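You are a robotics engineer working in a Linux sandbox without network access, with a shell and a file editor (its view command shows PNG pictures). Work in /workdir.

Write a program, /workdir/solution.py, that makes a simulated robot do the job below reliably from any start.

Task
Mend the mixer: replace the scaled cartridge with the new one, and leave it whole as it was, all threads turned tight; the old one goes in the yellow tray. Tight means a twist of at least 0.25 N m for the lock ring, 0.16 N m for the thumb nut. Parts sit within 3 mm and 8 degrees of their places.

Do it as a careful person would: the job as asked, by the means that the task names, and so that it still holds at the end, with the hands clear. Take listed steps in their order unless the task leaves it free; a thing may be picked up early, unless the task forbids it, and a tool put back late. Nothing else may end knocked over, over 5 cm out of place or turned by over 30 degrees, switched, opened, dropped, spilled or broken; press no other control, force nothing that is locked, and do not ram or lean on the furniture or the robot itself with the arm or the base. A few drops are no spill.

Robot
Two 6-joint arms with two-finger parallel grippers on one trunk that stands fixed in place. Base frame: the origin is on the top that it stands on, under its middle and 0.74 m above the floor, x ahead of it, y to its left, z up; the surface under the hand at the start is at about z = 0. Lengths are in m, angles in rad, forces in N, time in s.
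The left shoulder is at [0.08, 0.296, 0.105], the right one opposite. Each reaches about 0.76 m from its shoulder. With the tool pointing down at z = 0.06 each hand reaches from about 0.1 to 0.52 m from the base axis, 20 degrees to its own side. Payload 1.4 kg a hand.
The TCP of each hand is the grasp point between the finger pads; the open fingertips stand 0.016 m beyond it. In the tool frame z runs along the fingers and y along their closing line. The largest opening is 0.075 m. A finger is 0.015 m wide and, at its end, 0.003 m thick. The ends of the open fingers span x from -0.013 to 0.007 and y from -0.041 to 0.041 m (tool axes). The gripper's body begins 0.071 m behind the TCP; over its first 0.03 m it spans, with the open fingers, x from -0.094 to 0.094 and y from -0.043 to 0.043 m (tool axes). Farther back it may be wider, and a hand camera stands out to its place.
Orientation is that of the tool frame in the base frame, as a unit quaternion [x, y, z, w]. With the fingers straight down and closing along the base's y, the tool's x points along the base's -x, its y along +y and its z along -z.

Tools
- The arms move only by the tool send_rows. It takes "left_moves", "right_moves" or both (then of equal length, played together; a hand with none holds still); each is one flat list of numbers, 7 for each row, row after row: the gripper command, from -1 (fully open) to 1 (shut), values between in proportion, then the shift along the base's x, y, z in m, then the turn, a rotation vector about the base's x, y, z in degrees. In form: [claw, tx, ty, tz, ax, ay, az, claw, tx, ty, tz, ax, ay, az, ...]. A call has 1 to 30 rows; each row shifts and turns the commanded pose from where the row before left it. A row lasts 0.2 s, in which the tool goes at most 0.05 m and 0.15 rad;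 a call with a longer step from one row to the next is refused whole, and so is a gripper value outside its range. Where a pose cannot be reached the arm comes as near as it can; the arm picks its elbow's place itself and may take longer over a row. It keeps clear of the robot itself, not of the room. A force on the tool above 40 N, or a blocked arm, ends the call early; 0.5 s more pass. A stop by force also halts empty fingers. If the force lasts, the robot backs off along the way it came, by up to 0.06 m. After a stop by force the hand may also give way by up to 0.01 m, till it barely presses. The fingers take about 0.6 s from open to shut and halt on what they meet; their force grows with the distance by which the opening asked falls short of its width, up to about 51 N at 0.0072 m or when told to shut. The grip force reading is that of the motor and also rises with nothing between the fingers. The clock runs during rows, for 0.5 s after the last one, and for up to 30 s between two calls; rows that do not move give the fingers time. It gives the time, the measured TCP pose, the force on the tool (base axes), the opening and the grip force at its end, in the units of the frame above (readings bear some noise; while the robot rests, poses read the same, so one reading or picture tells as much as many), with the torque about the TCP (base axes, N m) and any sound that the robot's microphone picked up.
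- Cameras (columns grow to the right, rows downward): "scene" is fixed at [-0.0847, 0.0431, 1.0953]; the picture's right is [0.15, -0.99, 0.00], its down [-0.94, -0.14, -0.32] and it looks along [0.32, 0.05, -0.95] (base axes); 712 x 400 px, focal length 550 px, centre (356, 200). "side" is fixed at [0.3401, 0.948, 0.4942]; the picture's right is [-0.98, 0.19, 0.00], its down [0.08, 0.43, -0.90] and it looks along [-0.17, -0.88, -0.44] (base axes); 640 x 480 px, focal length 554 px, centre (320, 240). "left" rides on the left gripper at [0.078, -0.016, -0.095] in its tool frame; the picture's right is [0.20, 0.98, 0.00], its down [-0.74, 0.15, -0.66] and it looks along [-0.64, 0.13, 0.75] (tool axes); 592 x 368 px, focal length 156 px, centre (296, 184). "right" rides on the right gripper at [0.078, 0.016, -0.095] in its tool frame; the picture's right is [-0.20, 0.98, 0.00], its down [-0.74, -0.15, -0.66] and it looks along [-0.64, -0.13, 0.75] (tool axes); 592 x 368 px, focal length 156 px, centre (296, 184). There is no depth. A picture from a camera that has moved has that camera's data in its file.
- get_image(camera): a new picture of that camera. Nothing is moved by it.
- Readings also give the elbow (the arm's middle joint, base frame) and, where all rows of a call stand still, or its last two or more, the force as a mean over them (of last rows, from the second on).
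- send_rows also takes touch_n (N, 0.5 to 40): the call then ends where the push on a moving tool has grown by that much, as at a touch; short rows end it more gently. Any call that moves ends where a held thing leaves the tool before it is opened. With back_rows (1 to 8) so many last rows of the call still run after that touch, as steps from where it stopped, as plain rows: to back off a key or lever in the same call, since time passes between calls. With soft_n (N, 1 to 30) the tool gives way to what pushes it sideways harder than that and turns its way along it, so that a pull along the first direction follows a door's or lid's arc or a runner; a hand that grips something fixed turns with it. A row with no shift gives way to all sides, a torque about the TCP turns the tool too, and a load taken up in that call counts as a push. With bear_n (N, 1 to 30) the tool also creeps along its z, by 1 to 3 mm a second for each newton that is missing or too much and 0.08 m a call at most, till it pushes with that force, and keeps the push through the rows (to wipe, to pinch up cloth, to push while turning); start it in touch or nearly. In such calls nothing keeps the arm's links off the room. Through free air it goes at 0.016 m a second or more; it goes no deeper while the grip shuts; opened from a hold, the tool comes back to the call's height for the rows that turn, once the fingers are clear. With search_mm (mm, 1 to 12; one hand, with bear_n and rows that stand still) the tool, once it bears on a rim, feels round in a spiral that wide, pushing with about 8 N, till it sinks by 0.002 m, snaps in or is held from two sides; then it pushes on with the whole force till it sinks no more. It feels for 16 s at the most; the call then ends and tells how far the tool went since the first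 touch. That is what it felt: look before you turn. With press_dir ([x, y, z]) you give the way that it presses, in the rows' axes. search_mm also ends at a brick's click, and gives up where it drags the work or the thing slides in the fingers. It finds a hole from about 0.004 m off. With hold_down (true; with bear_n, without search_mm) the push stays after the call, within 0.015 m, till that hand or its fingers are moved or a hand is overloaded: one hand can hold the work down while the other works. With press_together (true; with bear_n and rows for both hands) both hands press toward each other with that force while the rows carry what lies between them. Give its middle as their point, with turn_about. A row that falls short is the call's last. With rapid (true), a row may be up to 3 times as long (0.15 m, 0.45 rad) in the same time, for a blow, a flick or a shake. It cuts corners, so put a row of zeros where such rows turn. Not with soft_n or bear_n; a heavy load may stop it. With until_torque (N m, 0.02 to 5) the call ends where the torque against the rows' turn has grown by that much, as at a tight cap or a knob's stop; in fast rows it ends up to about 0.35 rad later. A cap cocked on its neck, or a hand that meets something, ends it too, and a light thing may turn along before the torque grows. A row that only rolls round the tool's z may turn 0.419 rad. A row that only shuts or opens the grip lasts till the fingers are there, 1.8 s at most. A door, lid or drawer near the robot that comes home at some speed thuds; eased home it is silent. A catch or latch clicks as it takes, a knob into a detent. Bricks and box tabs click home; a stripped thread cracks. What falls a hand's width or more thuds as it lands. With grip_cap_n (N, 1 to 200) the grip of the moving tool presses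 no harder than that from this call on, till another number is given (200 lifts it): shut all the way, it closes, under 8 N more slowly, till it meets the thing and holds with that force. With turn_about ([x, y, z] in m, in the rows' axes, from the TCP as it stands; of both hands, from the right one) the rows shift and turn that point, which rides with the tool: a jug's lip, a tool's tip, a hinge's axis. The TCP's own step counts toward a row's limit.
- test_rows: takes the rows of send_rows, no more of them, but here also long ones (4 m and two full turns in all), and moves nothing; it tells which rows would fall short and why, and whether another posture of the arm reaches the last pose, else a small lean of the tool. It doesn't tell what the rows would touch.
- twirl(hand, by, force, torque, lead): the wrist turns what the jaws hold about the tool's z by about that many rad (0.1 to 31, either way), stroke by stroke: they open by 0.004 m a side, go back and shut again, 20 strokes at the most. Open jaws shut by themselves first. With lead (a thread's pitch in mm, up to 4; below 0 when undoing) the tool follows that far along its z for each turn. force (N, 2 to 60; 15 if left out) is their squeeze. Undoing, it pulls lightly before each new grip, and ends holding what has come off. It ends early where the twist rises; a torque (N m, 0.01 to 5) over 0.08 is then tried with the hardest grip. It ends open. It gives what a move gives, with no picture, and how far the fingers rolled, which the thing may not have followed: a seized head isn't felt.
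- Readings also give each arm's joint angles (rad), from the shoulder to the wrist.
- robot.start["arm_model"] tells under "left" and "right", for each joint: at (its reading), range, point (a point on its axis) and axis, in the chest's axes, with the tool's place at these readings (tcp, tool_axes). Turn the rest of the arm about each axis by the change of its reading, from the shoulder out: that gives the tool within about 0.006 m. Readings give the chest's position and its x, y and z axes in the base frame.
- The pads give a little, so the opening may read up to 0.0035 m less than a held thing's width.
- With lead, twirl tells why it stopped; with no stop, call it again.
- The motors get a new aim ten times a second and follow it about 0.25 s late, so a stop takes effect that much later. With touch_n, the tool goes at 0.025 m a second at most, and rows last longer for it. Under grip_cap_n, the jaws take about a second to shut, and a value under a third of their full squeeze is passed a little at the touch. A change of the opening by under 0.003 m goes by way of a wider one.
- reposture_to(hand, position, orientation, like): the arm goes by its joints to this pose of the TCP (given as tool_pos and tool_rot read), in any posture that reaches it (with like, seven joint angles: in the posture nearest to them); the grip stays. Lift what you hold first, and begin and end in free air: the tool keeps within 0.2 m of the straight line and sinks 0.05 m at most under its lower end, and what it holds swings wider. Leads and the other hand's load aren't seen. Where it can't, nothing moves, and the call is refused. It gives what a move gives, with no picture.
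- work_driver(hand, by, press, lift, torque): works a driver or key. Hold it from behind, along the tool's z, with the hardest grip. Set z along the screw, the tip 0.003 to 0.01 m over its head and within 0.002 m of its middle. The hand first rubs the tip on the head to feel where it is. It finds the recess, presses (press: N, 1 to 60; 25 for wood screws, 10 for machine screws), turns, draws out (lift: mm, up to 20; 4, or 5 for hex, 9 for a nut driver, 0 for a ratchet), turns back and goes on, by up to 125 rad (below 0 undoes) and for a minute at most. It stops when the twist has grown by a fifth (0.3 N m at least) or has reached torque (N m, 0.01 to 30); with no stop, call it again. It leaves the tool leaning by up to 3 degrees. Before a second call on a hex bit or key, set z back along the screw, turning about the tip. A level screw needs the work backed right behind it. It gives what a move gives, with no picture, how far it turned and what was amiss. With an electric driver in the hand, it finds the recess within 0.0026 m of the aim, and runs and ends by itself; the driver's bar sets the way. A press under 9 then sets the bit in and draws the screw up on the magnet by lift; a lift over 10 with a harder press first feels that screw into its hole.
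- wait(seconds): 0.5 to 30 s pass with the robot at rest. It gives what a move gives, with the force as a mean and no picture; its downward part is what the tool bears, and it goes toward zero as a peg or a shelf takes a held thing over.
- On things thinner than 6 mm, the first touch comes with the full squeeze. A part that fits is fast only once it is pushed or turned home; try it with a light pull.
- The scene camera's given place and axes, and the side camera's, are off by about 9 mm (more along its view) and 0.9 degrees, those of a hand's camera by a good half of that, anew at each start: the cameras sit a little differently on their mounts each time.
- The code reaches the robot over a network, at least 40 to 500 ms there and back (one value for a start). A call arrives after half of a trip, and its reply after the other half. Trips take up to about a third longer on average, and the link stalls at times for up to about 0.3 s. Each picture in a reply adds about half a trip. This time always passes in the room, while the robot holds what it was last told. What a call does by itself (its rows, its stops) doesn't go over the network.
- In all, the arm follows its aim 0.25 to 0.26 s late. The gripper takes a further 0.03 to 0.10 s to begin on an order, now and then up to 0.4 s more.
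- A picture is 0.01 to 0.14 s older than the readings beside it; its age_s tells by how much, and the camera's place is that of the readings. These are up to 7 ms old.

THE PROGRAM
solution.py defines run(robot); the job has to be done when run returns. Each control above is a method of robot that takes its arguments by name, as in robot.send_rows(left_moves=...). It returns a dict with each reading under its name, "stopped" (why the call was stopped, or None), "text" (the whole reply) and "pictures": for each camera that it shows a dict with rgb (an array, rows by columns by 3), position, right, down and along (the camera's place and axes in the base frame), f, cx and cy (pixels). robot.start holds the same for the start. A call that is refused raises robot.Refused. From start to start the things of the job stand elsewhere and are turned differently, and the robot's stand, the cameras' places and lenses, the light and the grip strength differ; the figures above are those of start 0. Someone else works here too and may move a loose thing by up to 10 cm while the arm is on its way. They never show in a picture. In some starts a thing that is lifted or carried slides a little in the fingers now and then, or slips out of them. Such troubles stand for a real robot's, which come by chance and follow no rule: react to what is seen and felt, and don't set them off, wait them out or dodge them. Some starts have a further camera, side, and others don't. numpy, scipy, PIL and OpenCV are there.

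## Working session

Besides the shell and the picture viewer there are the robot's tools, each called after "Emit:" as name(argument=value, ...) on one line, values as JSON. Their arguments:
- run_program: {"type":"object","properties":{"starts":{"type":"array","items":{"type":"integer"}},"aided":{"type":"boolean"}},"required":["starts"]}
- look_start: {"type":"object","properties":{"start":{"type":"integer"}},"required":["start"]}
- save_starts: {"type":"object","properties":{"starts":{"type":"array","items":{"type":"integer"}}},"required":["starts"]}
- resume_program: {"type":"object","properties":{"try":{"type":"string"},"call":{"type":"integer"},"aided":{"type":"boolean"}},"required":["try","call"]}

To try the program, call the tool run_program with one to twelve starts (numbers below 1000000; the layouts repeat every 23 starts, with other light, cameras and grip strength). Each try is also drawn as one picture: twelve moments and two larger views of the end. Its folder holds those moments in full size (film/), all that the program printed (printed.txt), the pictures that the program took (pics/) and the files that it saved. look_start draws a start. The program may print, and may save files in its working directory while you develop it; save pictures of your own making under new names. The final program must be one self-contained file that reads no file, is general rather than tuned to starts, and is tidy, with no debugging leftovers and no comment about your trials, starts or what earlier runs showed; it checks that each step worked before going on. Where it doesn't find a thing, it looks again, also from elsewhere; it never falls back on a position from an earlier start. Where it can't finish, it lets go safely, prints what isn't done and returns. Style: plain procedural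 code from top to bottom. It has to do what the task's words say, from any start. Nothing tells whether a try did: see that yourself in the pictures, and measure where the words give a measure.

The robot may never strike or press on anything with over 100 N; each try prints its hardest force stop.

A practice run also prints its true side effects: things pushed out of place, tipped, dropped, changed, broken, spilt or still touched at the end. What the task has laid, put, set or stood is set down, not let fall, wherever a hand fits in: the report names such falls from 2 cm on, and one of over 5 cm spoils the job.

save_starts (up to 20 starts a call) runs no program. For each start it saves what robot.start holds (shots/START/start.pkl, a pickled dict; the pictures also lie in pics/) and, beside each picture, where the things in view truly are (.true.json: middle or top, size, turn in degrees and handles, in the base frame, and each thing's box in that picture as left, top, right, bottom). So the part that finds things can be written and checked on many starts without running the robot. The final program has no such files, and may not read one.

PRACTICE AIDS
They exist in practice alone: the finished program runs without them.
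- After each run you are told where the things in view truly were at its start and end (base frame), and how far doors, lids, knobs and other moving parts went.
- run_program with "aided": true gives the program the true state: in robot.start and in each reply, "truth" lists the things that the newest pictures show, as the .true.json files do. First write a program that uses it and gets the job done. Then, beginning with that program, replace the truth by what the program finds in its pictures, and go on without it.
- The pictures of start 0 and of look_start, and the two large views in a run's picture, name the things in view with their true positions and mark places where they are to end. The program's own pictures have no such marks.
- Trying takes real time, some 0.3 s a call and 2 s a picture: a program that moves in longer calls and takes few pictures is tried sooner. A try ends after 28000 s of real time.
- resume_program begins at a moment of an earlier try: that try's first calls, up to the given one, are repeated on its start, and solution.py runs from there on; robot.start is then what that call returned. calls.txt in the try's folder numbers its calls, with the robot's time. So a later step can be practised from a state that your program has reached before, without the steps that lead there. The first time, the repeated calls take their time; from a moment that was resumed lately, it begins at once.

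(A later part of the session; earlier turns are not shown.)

Emit:
run_program(starts=[0,3,8,20,13,17], aided=true)

```text
start 0: the program ran to its end; ended at 1808 s after 1048 calls; force stops 0; side effects: none; picture: runs/034_start0/film.png
truly, at the start (base frame, m): new cartridge middle [0.136, 0.072, 0.043], turned 43.0 degrees; mixer handle middle [0.208, 0.2, 0.136], turned -90.0 degrees; cover dome middle [0.24, 0.2, 0.109], turned -90.0 degrees; thumb nut middle [0.24, 0.2, 0.154], turned -90.0 degrees; yellow tray top [0.35, 0.03, 0.004], turned -160.0 degrees; leaflet middle [0.476, 0.382, 0.133], turned -74.0 degrees; scrap tray middle [0.35, 0.03, 0.013], turned -160.0 degrees
truly, at the end (base frame, m): new cartridge middle [0.192, 0.543, 0.043], turned -99.0 degrees; limit collar middle [0.257, 0.618, 0.005], turned -133.0 degrees; mixer handle middle [0.176, 0.622, 0.007], turned -23.0 degrees; lock ring middle [0.065, 0.73, 0.008], turned -25.0 degrees; cover dome middle [-0.009, 0.644, 0.017], turned -10.0 degrees; thumb nut middle [0.112, 0.65, 0.008], turned 56.0 degrees; scaled cartridge middle [0.238, 0.2, 0.113], turned -90.0 degrees; yellow tray top [0.35, 0.03, 0.004], turned -160.0 degrees; leaflet middle [0.493, 0.386, 0.133], turned -78.0 degrees
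thumb nut 180 -> 0 64 calls; handle 180 -> 11 70 calls; cover dome 90 -> 0 126 calls; limit collar 90 -> 180 56 calls; lock ring 180 -> 0 67 calls; new cartridge 90 -> 0 75 calls;

start 3: the program ran to its end; ended at 1703 s after 930 calls; force stops 0; side effects: none; picture: runs/034_start3/film.png
truly, at the start (base frame, m): new cartridge middle [0.159, 0.041, 0.043], turned 97.0 degrees; mixer handle middle [0.258, 0.15, 0.136], turned -90.0 degrees; cover dome middle [0.29, 0.15, 0.109], turned -90.0 degrees; thumb nut middle [0.29, 0.15, 0.154], turned -90.0 degrees; yellow tray top [0.172, -0.124, 0.004], turned -125.0 degrees; leaflet middle [0.463, 0.473, 0.133], turned -89.0 degrees; scrap tray middle [0.172, -0.124, 0.013], turned -125.0 degrees
truly, at the end (base frame, m): new cartridge middle [0.154, 0.538, 0.043], turned -117.0 degrees; limit collar middle [0.086, 0.613, 0.005], turned -104.0 degrees; mixer handle middle [0.184, 0.616, 0.007], turned -28.0 degrees; lock ring middle [0.291, 0.645, 0.008], turned -129.0 degrees; cover dome middle [-0.01, 0.647, 0.017], turned 80.0 degrees; thumb nut middle [0.125, 0.667, 0.008], turned 54.0 degrees; scaled cartridge middle [0.288, 0.15, 0.113], turned -90.0 degrees; yellow tray top [0.172, -0.124, 0.004], turned -125.0 degrees; leaflet middle [0.463, 0.473, 0.133], turned -89.0 degrees; scrap tray middle [0.172, -0.124, 0.013], turned -125.0 degrees
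thumb nut 90 -> 0 112 calls; handle 180 -> 11 72 calls; cover dome 180 -> 0 74 calls; limit collar 90 -> 180 59 calls; lock ring 90 -> 0 59 calls; new cartridge 90 -> 0 11 calls;

start 8: the program ran to its end; ended at 2024 s after 927 calls; force stops 0; side effects: none; picture: runs/034_start8/film.png
truly, at the start (base frame, m): new cartridge middle [0.303, -0.066, 0.043], turned 37.0 degrees; mixer handle middle [0.308, 0.2, 0.136], turned -90.0 degrees; cover dome middle [0.34, 0.2, 0.109], turned -90.0 degrees; thumb nut middle [0.34, 0.2, 0.154], turned -90.0 degrees; yellow tray top [0.226, 0.095, 0.004], turned 6.0 degrees; scrap tray middle [0.226, 0.095, 0.013], turned 6.0 degrees; leaflet middle [0.559, 0.448, 0.133], turned -92.0 degrees
truly, at the end (base frame, m): new cartridge middle [0.15, 0.535, 0.043], turned -47.0 degrees; limit collar middle [0.042, 0.671, 0.005], turned -130.0 degrees; mixer handle middle [0.179, 0.619, 0.007], turned -26.0 degrees; lock ring middle [0.002, 0.604, 0.008], turned -16.0 degrees; cover dome middle [0.273, 0.612, 0.017], turned -81.0 degrees; thumb nut middle [0.116, 0.648, 0.008], turned 53.0 degrees; scaled cartridge middle [0.339, 0.2, 0.113], turned -91.0 degrees; yellow tray top [0.226, 0.095, 0.004], turned 6.0 degrees; leaflet middle [0.559, 0.448, 0.133], turned -92.0 degrees
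thumb nut 180 -> 0 65 calls; handle 180 -> 11 70 calls; cover dome 90 -> 0 61 calls; limit collar 90 -> 180 56 calls; lock ring 180 -> 0 67 calls; new cartridge 90 -> 0 62 calls;

start 20: the program ran to its end; ended at 1889 s after 1041 calls; force stops 0; side effects: none; picture: runs/034_start20/film.png
truly, at the start (base frame, m): new cartridge middle [0.191, -0.061, 0.043], turned -66.0 degrees; mixer handle middle [0.308, 0.15, 0.136], turned -90.0 degrees; cover dome middle [0.34, 0.15, 0.109], turned -90.0 degrees; thumb nut middle [0.34, 0.15, 0.154], turned -90.0 degrees; yellow tray top [0.356, -0.067, 0.004], turned -129.0 degrees; leaflet middle [0.569, 0.373, 0.133], turned -86.0 degrees; scrap tray middle [0.356, -0.067, 0.013], turned -129.0 degrees
truly, at the end (base frame, m): new cartridge middle [0.156, 0.527, 0.043], turned 41.0 degrees; limit collar middle [0.033, 0.665, 0.005], turned -129.0 degrees; mixer handle middle [0.174, 0.627, 0.007], turned -20.0 degrees; lock ring middle [0.068, 0.605, 0.008], turned -102.0 degrees; cover dome middle [0.264, 0.609, 0.017], turned 9.0 degrees; thumb nut middle [0.108, 0.66, 0.008], turned 57.0 degrees; scaled cartridge middle [0.338, 0.15, 0.113], turned -90.0 degrees; yellow tray top [0.356, -0.067, 0.004], turned -129.0 degrees
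thumb nut 90 -> 0 109 calls; handle 180 -> 11 70 calls; cover dome 180 -> 0 74 calls; limit collar 90 -> 180 57 calls; lock ring 90 -> 0 59 calls; new cartridge 90 -> 0 120 calls;

start 13: the program ran to its end; ended at 2066 s after 1024 calls; force stops 0; side effects: none; picture: runs/034_start13/film.png
truly, at the start (base frame, m): new cartridge middle [0.224, 0.08, 0.043], turned -60.0 degrees; mixer handle middle [0.308, 0.15, 0.136], turned -90.0 degrees; cover dome middle [0.34, 0.15, 0.109], turned -90.0 degrees; thumb nut middle [0.34, 0.15, 0.154], turned -90.0 degrees; yellow tray top [0.233, -0.097, 0.004], turned -88.0 degrees; scrap tray middle [0.233, -0.097, 0.013], turned -88.0 degrees; leaflet middle [0.495, 0.545, 0.133], turned -92.0 degrees
truly, at the end (base frame, m): 
thumb nut 180 -> 0 63 calls; handle 180 -> 11 69 calls; cover dome 90 -> 0 135 calls; limit collar 90 -> 180 57 calls; lock ring 180 -> 2 68 calls; new cartridge 90 -> 0 62 calls;

start 17: the program ran to its end; ended at 1877 s after 1027 calls; force stops 0; side effects: none; picture: runs/034_start17/film.png
truly, at the start (base frame, m): new cartridge middle [0.244, 0.122, 0.043], turned -11.0 degrees; mixer handle middle [0.308, 0.15, 0.136], turned -90.0 degrees; cover dome middle [0.34, 0.15, 0.109], turned -90.0 degrees; thumb nut middle [0.34, 0.15, 0.154], turned -90.0 degrees; yellow tray top [0.29, -0.178, 0.004], turned -92.0 degrees; scrap tray middle [0.29, -0.178, 0.013], turned -92.0 degrees; leaflet middle [0.631, 0.365, 0.133], turned -86.0 degrees
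truly, at the end (base frame, m): 
thumb nut 90 -> 0 112 calls; handle 180 -> 11 72 calls; cover dome 180 -> 0 74 calls; limit collar 90 -> 180 59 calls; lock ring 90 -> 1 58 calls; new cartridge 90 -> 76 64 calls;
```

```bash
cd /workdir; for s in 0 3 20 17 13 8; do echo "== $s"; grep -E "FLIPPED|recognise [23]|RAISE|!!|REFUSED|close_on False|none" runs/034_start$s/trace.txt | sed -E 's/n=0 share 0.00 score [0-9.]+ //; s/size 0.000 //' | cut -c1-170 | grep -vE "recognise . \[[0-9.]+\] "; done
```

```text
== 0
 155  FLIPPED thumb nut 180
 166   recognise 3 [0.91, 0.87, 0.98] thumb nut/180 x [95.0,575.3,0.0] true-est [-3.8,-0.2,0.0] yaw -0 tilt 180 age 0
 219   recognise 3 [0.96, 0.91, 0.9] thumb nut/0 x [101.0,574.7,0.0] true-est [-3.4,-0.7,0.0] yaw 0 tilt 0 age 0
 289   close_on False w 0.0000 f 37 hand [105.0,566.4,45.7]
 292  FLIPPED handle 180
 303   recognise 3 [0.84, 0.92] handle/180 x [133.3,568.3,0.0] true-est [0.4,-2.1,-0.0] yaw -3 tilt 180 age 0
 362   recognise 3 [0.94, 0.87] handle/0 x [135.3,565.3,0.0] true-est [-0.6,-0.5,0.2] yaw 1 tilt 11 age 0
 404  !! ['close_on', 'grip', 'follow', 'send'] None ['heard: pop']
 429  FLIPPED cover dome 90
 440   recognise 3 [0.5, 0.64, 0.64, 0.76] cover dome/180 x [100.3,537.3,0.0] true-est [-3.5,0.0,0.5] yaw -0 tilt 180 age 0
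 478    close_on False w 0.0000 f 40 hand [137.4,539.0,35.0]
 492   recognise 3 [0.52, 0.65, 0.66, 0.75] cover dome/180 x [201.7,569.0,0.0] true-est [0.8,0.9,0.5] yaw -0 tilt 180 age 0
 555   recognise 3 [0.81, 0.71, 0.71, 0.61] cover dome/0 x [149.0,541.0,0.0] true-est [-2.0,-0.9,0.5] yaw 0 tilt 0 age 0
 619  FLIPPED limit collar 90
 630   recognise 3 [0.69, 0.87] limit collar/90 x [147.5,538.3,0.0] true-est [-0.2,-1.0,0.3] yaw -2 tilt 90 age 0
 675   recognise 3 [0.88, 0.72] limit collar/0 x [148.7,539.3,0.0] true-est [-1.7,-1.6,0.5] yaw -0 tilt 180 age 0
 789  FLIPPED lock ring 180
 800   recognise 3 [0.8, 0.69, 0.89] lock ring/180 x [144.0,539.7,0.0] true-est [-1.8,-1.1,-0.0] yaw 0 tilt 180 age 0
 856   recognise 3 [0.85, 0.72, 0.76] lock ring/0 x [149.3,536.0,0.0] true-est [-1.7,-2.0,0.0] yaw 0 tilt 0 age 0
 968  FLIPPED new cartridge 90
 979   recognise 3 [0.75, 0.93] new cartridge/90 x [205.2,538.7,0.0] true-est [0.5,-0.8,1.3] yaw 178 tilt 84 age 0
1019    !! ['press_down', 'go', 'follow', 'send'] None ['the left forearm leant on something, up to 4 N']
1020    !! ['press_down', 'go', 'follow', 'send'] None ['the left forearm leant on something, up to 5 N']
1023    !! ['press_down', 'go', 'follow', 'send'] None ['the left forearm leant on something, up to 5 N']
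1024    !! ['press_down', 'go', 'follow', 'send'] None ['the left forearm leant on something, up to 4 N']
1028    !! ['press_down', 'go', 'follow', 'send'] None ['the left forearm leant on something, up to 7 N']
1043   recognise 3 [0.94, 0.77] new cartridge/0 x [191.0,542.3,0.0] true-est [1.1,-2.2,0.0] yaw -9 tilt 0 age 0
== 3
 147  FLIPPED thumb nut 90
 158   recognise 3 [0.86, 0.92, 0.8] thumb nut/90 x [92.1,564.6,0.0] true-est [0.8,-2.1,-0.2] yaw 4 tilt 87 age 0
 204   recognise 3 [0.95, 0.91, 1.01] thumb nut/180 x [96.3,567.7,0.0] true-est [-0.5,-3.5,0.0] yaw -0 tilt 180 age 0
 259   recognise 3 [0.96, 0.91, 0.9] thumb nut/0 x [101.3,568.7,0.0] true-est [0.1,-4.3,0.0] yaw 0 tilt 0 age 0
 331   close_on False w 0.0000 f 36 hand [94.1,557.6,45.2]
 334  FLIPPED handle 180
 345   recognise 3 [0.86, 0.94] handle/180 x [121.3,562.3,0.0] true-est [4.5,-3.8,-0.0] yaw 1 tilt 180 age 0
 406   recognise 3 [0.96, 0.89] handle/0 x [125.0,563.0,0.0] true-est [3.2,-5.2,0.2] yaw 2 tilt 11 age 0
 450  !! ['lift_off', 'go', 'follow', 'send'] None ['heard: pop']
 476   close_on False w 0.0001 f 41 hand [12.0,554.7,21.0]
 479  FLIPPED cover dome 180
 490   recognise 3 [0.58, 0.69, 0.66, 0.8] cover dome/180 x [-33.3,538.0,0.0] true-est [-0.8,-3.2,0.5] yaw -0 tilt 180 age 0
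 553   recognise 3 [0.84, 0.78, 0.78, 0.67] cover dome/0 x [12.0,557.7,0.0] true-est [-1.1,-2.9,0.5] yaw 0 tilt 0 age 0
 623  FLIPPED limit collar 90
 634   recognise 3 [0.68, 0.8] limit collar/90 x [3.6,545.4,0.0] true-est [1.1,-3.9,0.3] yaw -10 tilt 90 age 0
 682   recognise 3 [0.83, 0.69] limit collar/0 x [13.7,555.0,0.0] true-est [-1.1,-3.6,0.5] yaw 0 tilt 180 age 0
 786  FLIPPED lock ring 90
 797   recognise 3 [0.63, 0.76, 0.66] lock ring/90 x [159.1,530.2,0.0] true-est [6.7,-6.1,0.1] yaw 176 tilt 90 age 0
 845   recognise 3 [0.79, 0.69, 0.75] lock ring/0 x [149.7,533.0,0.0] true-est [2.5,-6.4,0.0] yaw -0 tilt 0 age 0
 911   close_on False w 0.0230 f 53 hand [147.8,532.6,46.1]
 914  FLIPPED new cartridge 90
 925   recognise 3 [0.91, 0.76] new cartridge/0 x [150.7,533.7,0.0] true-est [4.9,-4.1,0.0] yaw -27 tilt 0 age 0
== 20
 145  FLIPPED thumb nut 90
 156   recognise 3 [0.87, 0.92, 0.82] thumb nut/90 x [96.5,567.3,0.0] true-est [-7.1,6.1,-0.2] yaw 4 tilt 87 age 0
 200   recognise 3 [0.94, 0.9, 1.01] thumb nut/180 x [101.3,570.7,0.0] true-est [-2.5,6.6,0.0] yaw -0 tilt 180 age 0
 254   recognise 3 [0.96, 0.91, 0.9] thumb nut/0 x [104.3,570.7,0.0] true-est [-2.5,6.6,0.0] yaw 0 tilt 0 age 0
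 324   close_on False w 0.0000 f 36 hand [97.2,565.5,44.8]
 327  FLIPPED handle 180
 338   recognise 3 [0.85, 0.93] handle/180 x [125.0,570.9,0.0] true-est [-5.7,2.1,-0.0] yaw -1 tilt 180 age 0
 397   recognise 3 [0.98, 0.88] handle/0 x [137.0,573.3,0.0] true-est [-5.2,4.6,0.2] yaw 0 tilt 11 age 0
 440  !! ['lift_off', 'go', 'follow', 'send'] None ['heard: pop']
 466   close_on False w 0.0001 f 39 hand [150.1,532.0,21.4]
 469  FLIPPED cover dome 180
 480   recognise 3 [0.54, 0.65, 0.64, 0.78] cover dome/180 x [92.0,525.0,0.0] true-est [-1.6,6.5,0.5] yaw -0 tilt 180 age 0
 543   recognise 3 [0.85, 0.75, 0.74, 0.65] cover dome/0 x [159.7,531.0,0.0] true-est [-2.9,5.9,0.5] yaw 0 tilt 0 age 0
 607  FLIPPED limit collar 90
 618   recognise 3 [0.7, 0.83] limit collar/90 x [155.8,537.0,0.0] true-est [1.4,6.3,0.3] yaw -4 tilt 90 age 0
 664   recognise 3 [0.88, 0.7] limit collar/0 x [155.3,534.7,0.0] true-est [-2.1,4.8,0.5] yaw -0 tilt 180 age 0
 764  FLIPPED lock ring 90
 775   recognise 3 [0.67, 0.84, 0.71] lock ring/90 x [160.0,527.0,0.0] true-est [-3.2,1.6,0.1] yaw 177 tilt 90 age 0
 823   recognise 3 [0.88, 0.69, 0.79] lock ring/0 x [151.7,533.3,0.0] true-est [-0.9,4.2,0.0] yaw -0 tilt 0 age 0
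 916  FLIPPED new cartridge 90
 927   recognise 3 [0.74, 0.94] new cartridge/90 x [100.5,525.3,0.0] true-est [-5.4,2.4,-1.7] yaw -107 tilt 90 age 0
 955    !! ['tumble', 'go', 'follow', 'send'] stopped in row 8 (left hand): the held thing left the tool; the commanded pose is now the measured one ['stopped in row 8 (l
 984   recognise 3 [0.73, 0.92] new cartridge/90 x [162.9,519.3,0.0] true-est [-5.2,0.9,-2.7] yaw -176 tilt 90 age 0
1036   recognise 3 [0.91, 0.78] new cartridge/0 x [157.4,532.7,0.0] true-est [-5.6,-0.8,0.0] yaw 131 tilt 0 age 0
== 17
 144  FLIPPED thumb nut 90
 155   recognise 3 [0.85, 0.91, 0.78] thumb nut/90 x [96.1,561.3,0.0] true-est [-2.4,-8.8,-0.2] yaw 3 tilt 87 age 0
 200   recognise 3 [0.95, 0.9, 1.01] thumb nut/180 x [100.0,565.7,0.0] true-est [-7.3,-5.4,0.0] yaw -0 tilt 180 age 0
 256   recognise 3 [0.95, 0.91, 0.89] thumb nut/0 x [103.0,564.0,0.0] true-est [-6.8,-4.4,0.0] yaw 0 tilt 0 age 0
 326   close_on False w 0.0000 f 36 hand [96.1,566.9,41.7]
 329  FLIPPED handle 180
 340   recognise 3 [0.86, 0.94] handle/180 x [124.7,571.9,0.0] true-est [0.4,-10.8,-0.0] yaw 0 tilt 180 age 0
 401   recognise 3 [0.96, 0.89] handle/0 x [132.6,570.3,0.0] true-est [-1.4,-11.1,0.2] yaw 1 tilt 11 age 0
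 445  !! ['lift_off', 'go', 'follow', 'send'] None ['heard: pop']
 471   close_on False w 0.0000 f 40 hand [158.2,527.2,22.7]
 474  FLIPPED cover dome 180
 485   recognise 3 [0.6, 0.68, 0.64, 0.78] cover dome/180 x [102.3,522.3,0.0] true-est [-7.6,-6.0,0.5] yaw -0 tilt 180 age 0
 548   recognise 3 [0.8, 0.75, 0.74, 0.65] cover dome/0 x [158.0,527.7,0.0] true-est [-8.4,-6.0,0.5] yaw 0 tilt 0 age 0
 617  FLIPPED limit collar 90
 628   recognise 3 [0.67, 0.79] limit collar/90 x [162.2,526.3,0.0] true-est [0.7,-10.4,0.3] yaw -7 tilt 90 age 0
 676   recognise 3 [0.8, 0.68] limit collar/0 x [160.0,527.3,0.0] true-est [-5.2,-7.4,0.5] yaw -0 tilt 180 age 0
 778  FLIPPED lock ring 90
 789   recognise 3 [0.65, 0.77, 0.68] lock ring/90 x [165.6,520.1,0.0] true-est [22.2,57.9,170.1] yaw -116 tilt 1 age 30
 836   recognise 3 [0.74, 0.68, 0.7] lock ring/0 x [158.0,528.7,0.0] true-est [52.6,25.3,186.0] yaw 0 tilt 1 age 77
 958  FLIPPED new cartridge 90
 969   recognise 3 [0.74, 0.93] new cartridge/90 x [109.5,532.3,0.0] true-est [27.8,46.4,169.4] yaw -80 tilt 26 age 71
1022   recognise 3 [0.89, 0.77] new cartridge/0 x [165.0,531.3,0.0] true-est [30.6,60.0,156.0] yaw 170 tilt 76 age 37
== 13
 152  FLIPPED thumb nut 180
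 163   recognise 3 [0.95, 0.9, 1.01] thumb nut/180 x [97.7,571.7,0.0] true-est [-7.8,-8.4,0.0] yaw -0 tilt 180 age 0
 215   recognise 3 [0.95, 0.91, 0.89] thumb nut/0 x [100.7,570.3,0.0] true-est [-6.9,-9.3,0.0] yaw 0 tilt 0 age 0
 285   close_on False w 0.0000 f 43 hand [96.5,568.4,45.0]
 288  FLIPPED handle 180
 299   recognise 3 [0.85, 0.93] handle/180 x [119.7,571.3,0.0] true-est [3.9,-11.6,-0.0] yaw -2 tilt 180 age 0
 357   recognise 3 [0.96, 0.88] handle/0 x [132.3,573.3,0.0] true-est [1.5,-9.7,0.2] yaw 0 tilt 11 age 0
 369   track none
 371    track none
 415  !! ['lift_off', 'go', 'follow', 'send'] None ['heard: pop']
 437  FLIPPED cover dome 90
 448   recognise 3 [0.52, 0.65, 0.64, 0.79] cover dome/180 x [104.7,544.7,0.0] true-est [-7.8,-8.4,0.5] yaw -0 tilt 180 age 0
 511   recognise 3 [0.53, 0.67, 0.64, 0.8] cover dome/180 x [209.0,544.0,0.0] true-est [4.9,-10.3,0.5] yaw -0 tilt 180 age 0
 572   recognise 3 [0.84, 0.72, 0.71, 0.62] cover dome/0 x [156.7,536.0,0.0] true-est [-6.5,-9.4,0.5] yaw 0 tilt 0 age 0
 637  FLIPPED limit collar 90
 648   recognise 3 [0.7, 0.86] limit collar/90 x [152.5,533.0,0.0] true-est [4.7,-11.4,0.3] yaw -4 tilt 90 age 0
 694   recognise 3 [0.89, 0.71] limit collar/0 x [153.3,536.3,0.0] true-est [-5.4,-10.7,0.5] yaw -0 tilt 180 age 0
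 807  FLIPPED lock ring 180
 818   recognise 3 [0.78, 0.68, 0.88] lock ring/180 x [152.3,533.3,0.0] true-est [51.9,14.6,184.0] yaw 0 tilt 2 age 43
 875   recognise 3 [0.85, 0.71, 0.77] lock ring/0 x [156.3,531.7,0.0] true-est [55.8,16.4,184.0] yaw 0 tilt 2 age 100
 957  FLIPPED new cartridge 90
 968   recognise 3 [0.75, 0.95] new cartridge/90 x [98.5,524.7,0.0] true-est [0.4,-11.5,-1.7] yaw -113 tilt 90 age 1
1019   recognise 3 [0.92, 0.77] new cartridge/0 x [158.0,533.7,0.0] true-est [3.3,-13.0,0.0] yaw 87 tilt 0 age 1
== 8
 156  FLIPPED thumb nut 180
 167   recognise 3 [0.93, 0.89, 1.0] thumb nut/180 x [99.7,567.3,0.0] true-est [-3.0,-4.7,0.0] yaw -0 tilt 180 age 0
 221   recognise 3 [0.96, 0.91, 0.9] thumb nut/0 x [102.0,569.0,0.0] true-est [-2.5,-4.8,0.0] yaw 0 tilt 0 age 0
 292   close_on False w 0.0000 f 40 hand [104.5,556.0,46.0]
 295  FLIPPED handle 180
 306   recognise 3 [0.85, 0.93] handle/180 x [128.3,557.6,0.0] true-est [1.8,-8.0,-0.0] yaw -3 tilt 180 age 0
 365   recognise 3 [0.96, 0.9] handle/0 x [127.6,552.0,0.0] true-est [2.3,-5.4,0.2] yaw 0 tilt 11 age 0
 407  !! ['lift_off', 'go', 'follow', 'send'] None ['heard: pop']
 431  FLIPPED cover dome 90
 442   recognise 3 [0.7, 0.85, 0.82, 0.76] cover dome/90 x [155.6,542.2,0.0] true-est [3.2,-6.4,0.5] yaw 168 tilt 90 age 0
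 492   recognise 3 [0.84, 0.71, 0.7, 0.6] cover dome/0 x [138.7,536.7,0.0] true-est [-3.8,-5.1,0.5] yaw 0 tilt 0 age 0
 555  FLIPPED limit collar 90
 566   recognise 3 [0.67, 0.79] limit collar/90 x [144.2,547.3,0.0] true-est [1.3,-7.2,0.3] yaw -2 tilt 90 age 0
 611   recognise 3 [0.89, 0.7] limit collar/0 x [153.3,536.3,0.0] true-est [-3.1,-4.8,0.5] yaw -0 tilt 180 age 0
 724  FLIPPED lock ring 180
 735   recognise 3 [0.78, 0.68, 0.87] lock ring/180 x [141.0,535.7,0.0] true-est [-4.2,-5.6,-0.0] yaw 0 tilt 180 age 0
 791   recognise 3 [0.87, 0.69, 0.8] lock ring/0 x [145.3,533.7,0.0] true-est [-2.5,-6.6,0.0] yaw 0 tilt 0 age 0
 857   close_on False w 0.0001 f 43 hand [146.9,534.6,47.2]
 860  FLIPPED new cartridge 90
 871   recognise 3 [0.74, 0.97] new cartridge/90 x [188.9,549.3,0.0] true-est [2.2,-6.4,0.3] yaw -1 tilt 90 age 0
 922   recognise 3 [0.93, 0.77] new cartridge/0 x [144.4,535.0,0.0] true-est [0.7,-7.0,0.0] yaw 43 tilt 0 age 0
```

```bash
cd /workdir && cat mk.sh && wc -l src/*.py && cat src/1_arm.py
```

```text
#!/bin/bash
cd /workdir
if [ "$1" = final ]; then cat src/*.py > solution.py; else cat src/*.py dev/spy.py $2 > solution.py; fi
python3 -c "import ast;ast.parse(open('solution.py').read())" && wc -l solution.py
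python3 tools/lint.py solution.py
  351 src/1_arm.py
  438 src/2_see.py
  272 src/3_find.py
  492 src/4_job.py
 1553 total
"""Replace the cartridge of a mixer tap, using the left arm and its camera.

The arm is soft and its readings are off, so its errors are estimated from the outline of the
mixer's base plate, its aim leads it by the joints' friction, and every contact is made by pressing
gently until the hand stops sinking. Lengths are in m, angles in rad.
"""
from contextlib import suppress
from itertools import product
from types import SimpleNamespace

import cv2
import numpy as np
from scipy.ndimage import gaussian_filter1d
from scipy.optimize import least_squares
from scipy.spatial import ConvexHull
from scipy.spatial.transform import Rotation

deg = np.radians
UP = np.array([0., 0., 1.])
JOINTS = [0, 1, 3, 4, 5, 6]          # the entries of a joint reading that are real joints
FINGERTIP = np.array([0., 0., .014])  # from the TCP; "the hand" always means this point
FULL_OPENING = .075
FULL_GRIP = 200
LEAN = deg(13)                       # the wrist reaches above the mixer only with the tool leaning
STRAIGHTEST = .55                    # the elbow's reading at the longest reach that is used
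FRICTION = np.array([.004, .0145, .015, .012, .009, .009])   # how far each joint stops short of its aim
SAG = np.array([0, .0023, .003, .0012, 0, 0])                # and how far it hangs
TRAVEL_HEIGHT = .19
TRAVEL_RADIUS = .26

# What is estimated: offsets of joints 2 to 6, tilt of the arm's foot (2), its height, the mixer's
# x, y and turn, and the play of each joint at the moment of the newest picture.
LASTING = 11
ESTIMATE_START = np.r_[.008, .008, -.04, 0, 0, 0, -.022, -.002, np.zeros(9)]
ESTIMATE_SPREAD = np.r_[.012, .012, .03, .02, .06, .008, .01, .004, .015, .015, .1,
                        .003, .001, .001, .002, .002, .002]

now = SimpleNamespace()              # everything known about the arm and the work


class Stuck(Exception):
    """A step cannot be done."""


class Mishap(Stuck):
    """A step went wrong in a way that allows another try."""


# ---------------------------------------------------------------- geometry

def turn(vector):
    return Rotation.from_rotvec(vector).as_matrix()


def turn_vector(matrix):
    return Rotation.from_matrix(matrix).as_rotvec()


def spin(yaw):
    return turn(UP * yaw)


def tool_axes(yaw, lean=LEAN):
    """Fingers down, leaning outward along the heading `yaw` and closing across it."""
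    return spin(yaw) @ turn([0, -lean, 0]) @ np.diag([-1., 1., -1.])


def heading(axes):
    return np.arctan2(-axes[0, 1], axes[1, 1])


def wrap(angle):
    return (angle + np.pi) % (2 * np.pi) - np.pi


def at_height(point, z):
    return np.array([point[0], point[1], z])


def around_arm(radius, azimuth, z):
    return now.foot + [radius * np.cos(azimuth), radius * np.sin(azimuth), z]


def azimuth_of(point):
    return np.arctan2(point[1] - now.foot[1], point[0] - now.foot[0])


def apart(a, b):
    return np.hypot(a[0] - b[0], a[1] - b[1])


def nearest_rotation(matrix):
    u, _, vt = np.linalg.svd(np.array(matrix, float))
    return u @ vt


# ---------------------------------------------------------------- kinematics

def read_model(start):
    model, chest = start["arm_model"]["left"], np.array(start["chest position"])
    axes = np.array(model["axis"])[JOINTS]
    now.joint_axes = axes / np.linalg.norm(axes, axis=1, keepdims=True)
    now.joint_points = np.array(model["point"])[JOINTS] + chest
    now.home = np.array(model["at"])[JOINTS]
    now.home_pose = np.array(model["tcp"]) + chest, nearest_rotation(model["tool_axes"]).T
    now.limits = np.array(model["range"])[JOINTS].T
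    now.foot = at_height(now.joint_points[0], 0)


def forward(q):
    """Position, axes and Jacobian of the TCP as the robot itself reckons them."""
    rotation, shift, axes, points = np.eye(3), np.zeros(3), [], []
    for axis, point, step in zip(now.joint_axes, now.joint_points,
                                 turn(now.joint_axes * (q - now.home)[:, None])):
        axes.append(rotation @ axis)
        points.append(rotation @ point + shift)
        rotation = rotation @ step
        shift = points[-1] - rotation @ point
    tcp = rotation @ now.home_pose[0] + shift
    jacobian = np.hstack([np.cross(axes, tcp - np.array(points)), axes]).T
    return tcp, rotation @ now.home_pose[1], jacobian


def inverse(position, axes, q):
    q = np.array(q, float)
    for _ in range(60):
        p, r, jacobian = forward(q)
        error = np.r_[position - p, turn_vector(axes @ r.T)]
        if np.abs(error).max() < 1e-6:
            break
        step = np.linalg.solve(jacobian.T @ jacobian + 1e-6 * np.eye(6), jacobian.T @ error)
        q += step * min(1, .4 / np.abs(step).max())
    q[5] = wrap(q[5])
    return q


def arm_errors(estimate):
    return np.r_[0, estimate[:5]] + estimate[LASTING:], turn([estimate[5], estimate[6], 0]), UP * estimate[7]


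def hand(q=None, estimate=None):
    """Where the fingertips truly are, and the tool's axes."""
    offsets, tilt, rise = arm_errors(now.estimate if estimate is None else estimate)
    p, r, _ = forward((now.q if q is None else q) + offsets)
    return tilt @ (p + r @ FINGERTIP - now.foot) + now.foot + rise, tilt @ r


def joints_for(position, axes, q=None):
    """Joint readings that put the hand there. Where the arm cannot, the tool leans outward more."""
    if q is None:
        q = now.home + np.r_[azimuth_of(now.home_pose[0]) - azimuth_of(position), np.zeros(5)]
    offsets, tilt, rise = arm_errors(now.estimate)
    position, axes, q = tilt.T @ (position - now.foot - rise) + now.foot, tilt.T @ axes, q + offsets
    across = spin(azimuth_of(position))[:, 1]
    for _ in range(25):
        found = inverse(position - axes @ FINGERTIP, axes, q)
        if found[2] < STRAIGHTEST or np.linalg.norm(forward(found)[0] + axes @ FINGERTIP - position) > 1e-4:
            more = .04
        else:
            q, more = found, .55 * (found[3] - offsets[3] - (now.limits[1, 3] - .05))
        if more < 5e-5:
            break
        axes = turn(-more * across) @ axes
    return q - offsets


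def reachable(position, axes):
    q = joints_for(position, axes)
    p, r = hand(q)
    return (np.all(q > now.limits[0] + .02) and np.all(q < now.limits[1] - .02)
            and np.linalg.norm(p - position) < .001 and np.linalg.norm(turn_vector(r @ axes.T)) < deg(1))


# ---------------------------------------------------------------- motion

def note_reading(reply):
    now.reading = reply
    now.q = inverse(np.array(reply["left_tool_pos"]), Rotation.from_quat(reply["left_tool_rot"]).as_matrix(),
                    np.array(reply["left_joint angles"])[JOINTS])


def opening():
    return now.reading["left_gripper_width"]


def twist():
    return now.reading["left_ft_torque"][2]


def reposture(side, position, axes, **options):
    note_reading(now.robot.reposture_to(hand=side, position=[float(v) for v in position],
                                        orientation=Rotation.from_matrix(axes).as_quat().tolist(), **options))


def check_hold():
    """Notice from the opening that the held part has slipped out, or that a cartridge hangs by its spindle."""
    if now.held and opening() < now.held.width - .004:
        part, (p, r) = now.held.part, hand()
        if opening() > .002 and part in (OLD, NEW) and not part.form.tilt:
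            now.held.width = opening()
            now.held.position -= r.T @ UP * (top(part.form.solid) - part.form.grip[2])
            raise Mishap(f"the {part.name} slid in the fingers")
        now.held, part.place = None, (at_height(p, 0), spin(heading(r)))
        raise Mishap(f"the {part.name} slipped out of the fingers")


def send(rows, **options):
    """Play rows. True if all of them were played."""
    for first in range(0, len(rows), 30):
        note_reading(now.robot.send_rows(left_moves=np.ravel(rows[first:first + 30]).tolist(),
                                         grip_cap_n=now.squeeze, **options))
        now.heard += now.reading["text"]
        if now.reading["stopped"] or "out of reach" in now.reading["text"]:
            now.aim = now.q
            return False
    return True


def leading(goal, start, lead):
    """How far the aim has to lead each joint that is to move. The shoulder's load grows with the reach."""
    load = np.r_[1, apart(forward(goal)[0], now.foot) / .3, 1, 1, 1, 1]
    return np.where(np.abs(goal - start) > 7e-4, (np.sign(goal - start) * FRICTION - SAG) * load, lead)


def within_limits(q, margin=.006):
    return np.clip(q, now.limits[0] + margin, now.limits[1] - margin)


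def settle(q):
    """Go to joint readings close by. This sets the aim absolutely, whereas rows only shift it."""
    aim = within_limits(q + leading(q, now.q, np.clip(now.aim - now.q, -.7 * FRICTION, .7 * FRICTION)), .03)
    try:
        reposture("left", *forward(aim)[:2], like=np.insert(aim, 2, 0).tolist())
    except now.robot.Refused:
        follow([q])
        return
    now.aim = now.q if now.reading["stopped"] else aim
    check_hold()


def follow(path):
    """Go through joint readings; a plain number in the path is an opening for the fingers."""
    rows, aim, at = [], now.aim, now.q
    lead = aim - at
    for item in path:
        if np.isscalar(item):
            rows += [[now.claw] + [0] * 6] * bool(rows)
            now.claw = float(np.clip(1 - 2 * item / FULL_OPENING, -1, 1))
            rows.append([now.claw] + [0] * 6)
            continue
        lead, at = leading(item, at, lead), np.where(np.abs(item - at) > 7e-4, item, at)
        goal = within_limits(at + lead)
        (p0, r0, _), (p1, r1, _) = forward(aim), forward(goal)
        shift, rotation = p1 - p0, turn_vector(r1 @ r0.T)
        count = int(max(np.linalg.norm(shift) / .049, np.linalg.norm(rotation) / .149)) + 1
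        rows += [[now.claw, *shift / count, *np.degrees(rotation) / count]] * count
        aim = goal
    now.aim = aim
    done = send(rows + [[now.claw] + [0] * 6])
    check_hold()
    return done


def through(poses, q=None):
    path = [now.q if q is None else q]
    for position, axes in poses:
        path.append(joints_for(position, axes, path[-1]))
    return path[1:]


def straight(position, axes, step):
    p, r = hand()
    rotation = turn_vector(axes @ r.T)
    count = int(max(np.linalg.norm(position - p) / step, np.linalg.norm(rotation) / .1)) + 1
    return through((p + (position - p) * t, turn(rotation * t) @ r) for t in np.arange(1, count + 1) / count)


def arc(position, first, last):
    """The hand's path for turning about the upright through `position` between two headings."""
    count = int(abs(last - first) / .125) + 1
    return through((position, tool_axes(yaw)) for yaw in np.linspace(first, last, count + 1)[1:])


def sweep(first, last):
    """An even path between two joint readings."""
    count = int(np.linalg.norm(last - first) / .125) + 1
    return list(np.linspace(first, last, count + 1)[1:])


def go(position, axes, step=.02):
    return follow(straight(position, axes, step))


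def nudge(position, axes, tries=1):
    for _ in range(tries):
        settle(joints_for(position, axes, now.q))
        if np.linalg.norm(hand()[0] - position) < .002:
            break


def grip(width, squeeze=FULL_GRIP):
    now.squeeze = squeeze
    follow([width])


def rise(height=TRAVEL_HEIGHT):
    p, r = hand()
    if p[2] < height - .01 and not go(at_height(p, height), r, .012):
        raise Stuck("the hand is caught")


def travel(position, axes):
    """Go over everything on the table to a pose, coming down to it from above."""
    now.estimate[LASTING:] = 0
    for _ in range(2):
        rise()
        above = at_height(position, max(TRAVEL_HEIGHT, position[2]))
        stops = [now.q, joints_for(above, axes)]
        azimuths = azimuth_of(hand()[0]), azimuth_of(position)
        if max(azimuths) > 0 and min(azimuths) < deg(55) and abs(azimuths[1] - azimuths[0]) > deg(25):
            inner = sorted(np.clip(deg([0, 50]), min(azimuths), max(azimuths)), key=lambda a: abs(a - azimuths[0]))
            stops[1:1] = [joints_for(around_arm(TRAVEL_RADIUS, a, above[2]), tool_axes(a)) for a in inner]
        path = [q for first, last in zip(stops, stops[1:]) for q in sweep(first, last)]
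        heights = np.linspace(above[2], position[2], int((above[2] - position[2]) / .025) + 2)[1:]
        if follow(path + through(((at_height(position, z), axes) for z in heights), stops[-1])):
            return nudge(position, axes)
        relax()
    raise Mishap("the arm cannot get to " + str(np.round(position, 2)))


def swivel(position, axes):
    """Turn the wrist at the present height, the way that it can turn, then sink to a pose."""
    last = joints_for(at_height(position, max(position[2], hand()[0][2])), axes)
    follow(sweep(now.q, last) + through([(position, axes)], last))


def press_down(position, axes, lowest=-.02, push=.0065):
    """Sink along the upright through `position` until something stops the hand, which then presses
    with about 1 N for each mm of `push`. False if nothing did above the height `lowest`."""
    while hand()[0][2] > lowest:
        before = hand()[0][2]
        go(at_height(position, before - push), axes, .005)
        if before - hand()[0][2] < .002:
            return True
    return False


def relax():
    """Stay in place and stop pressing."""
    now.aim = now.q
    settle(now.q)
```

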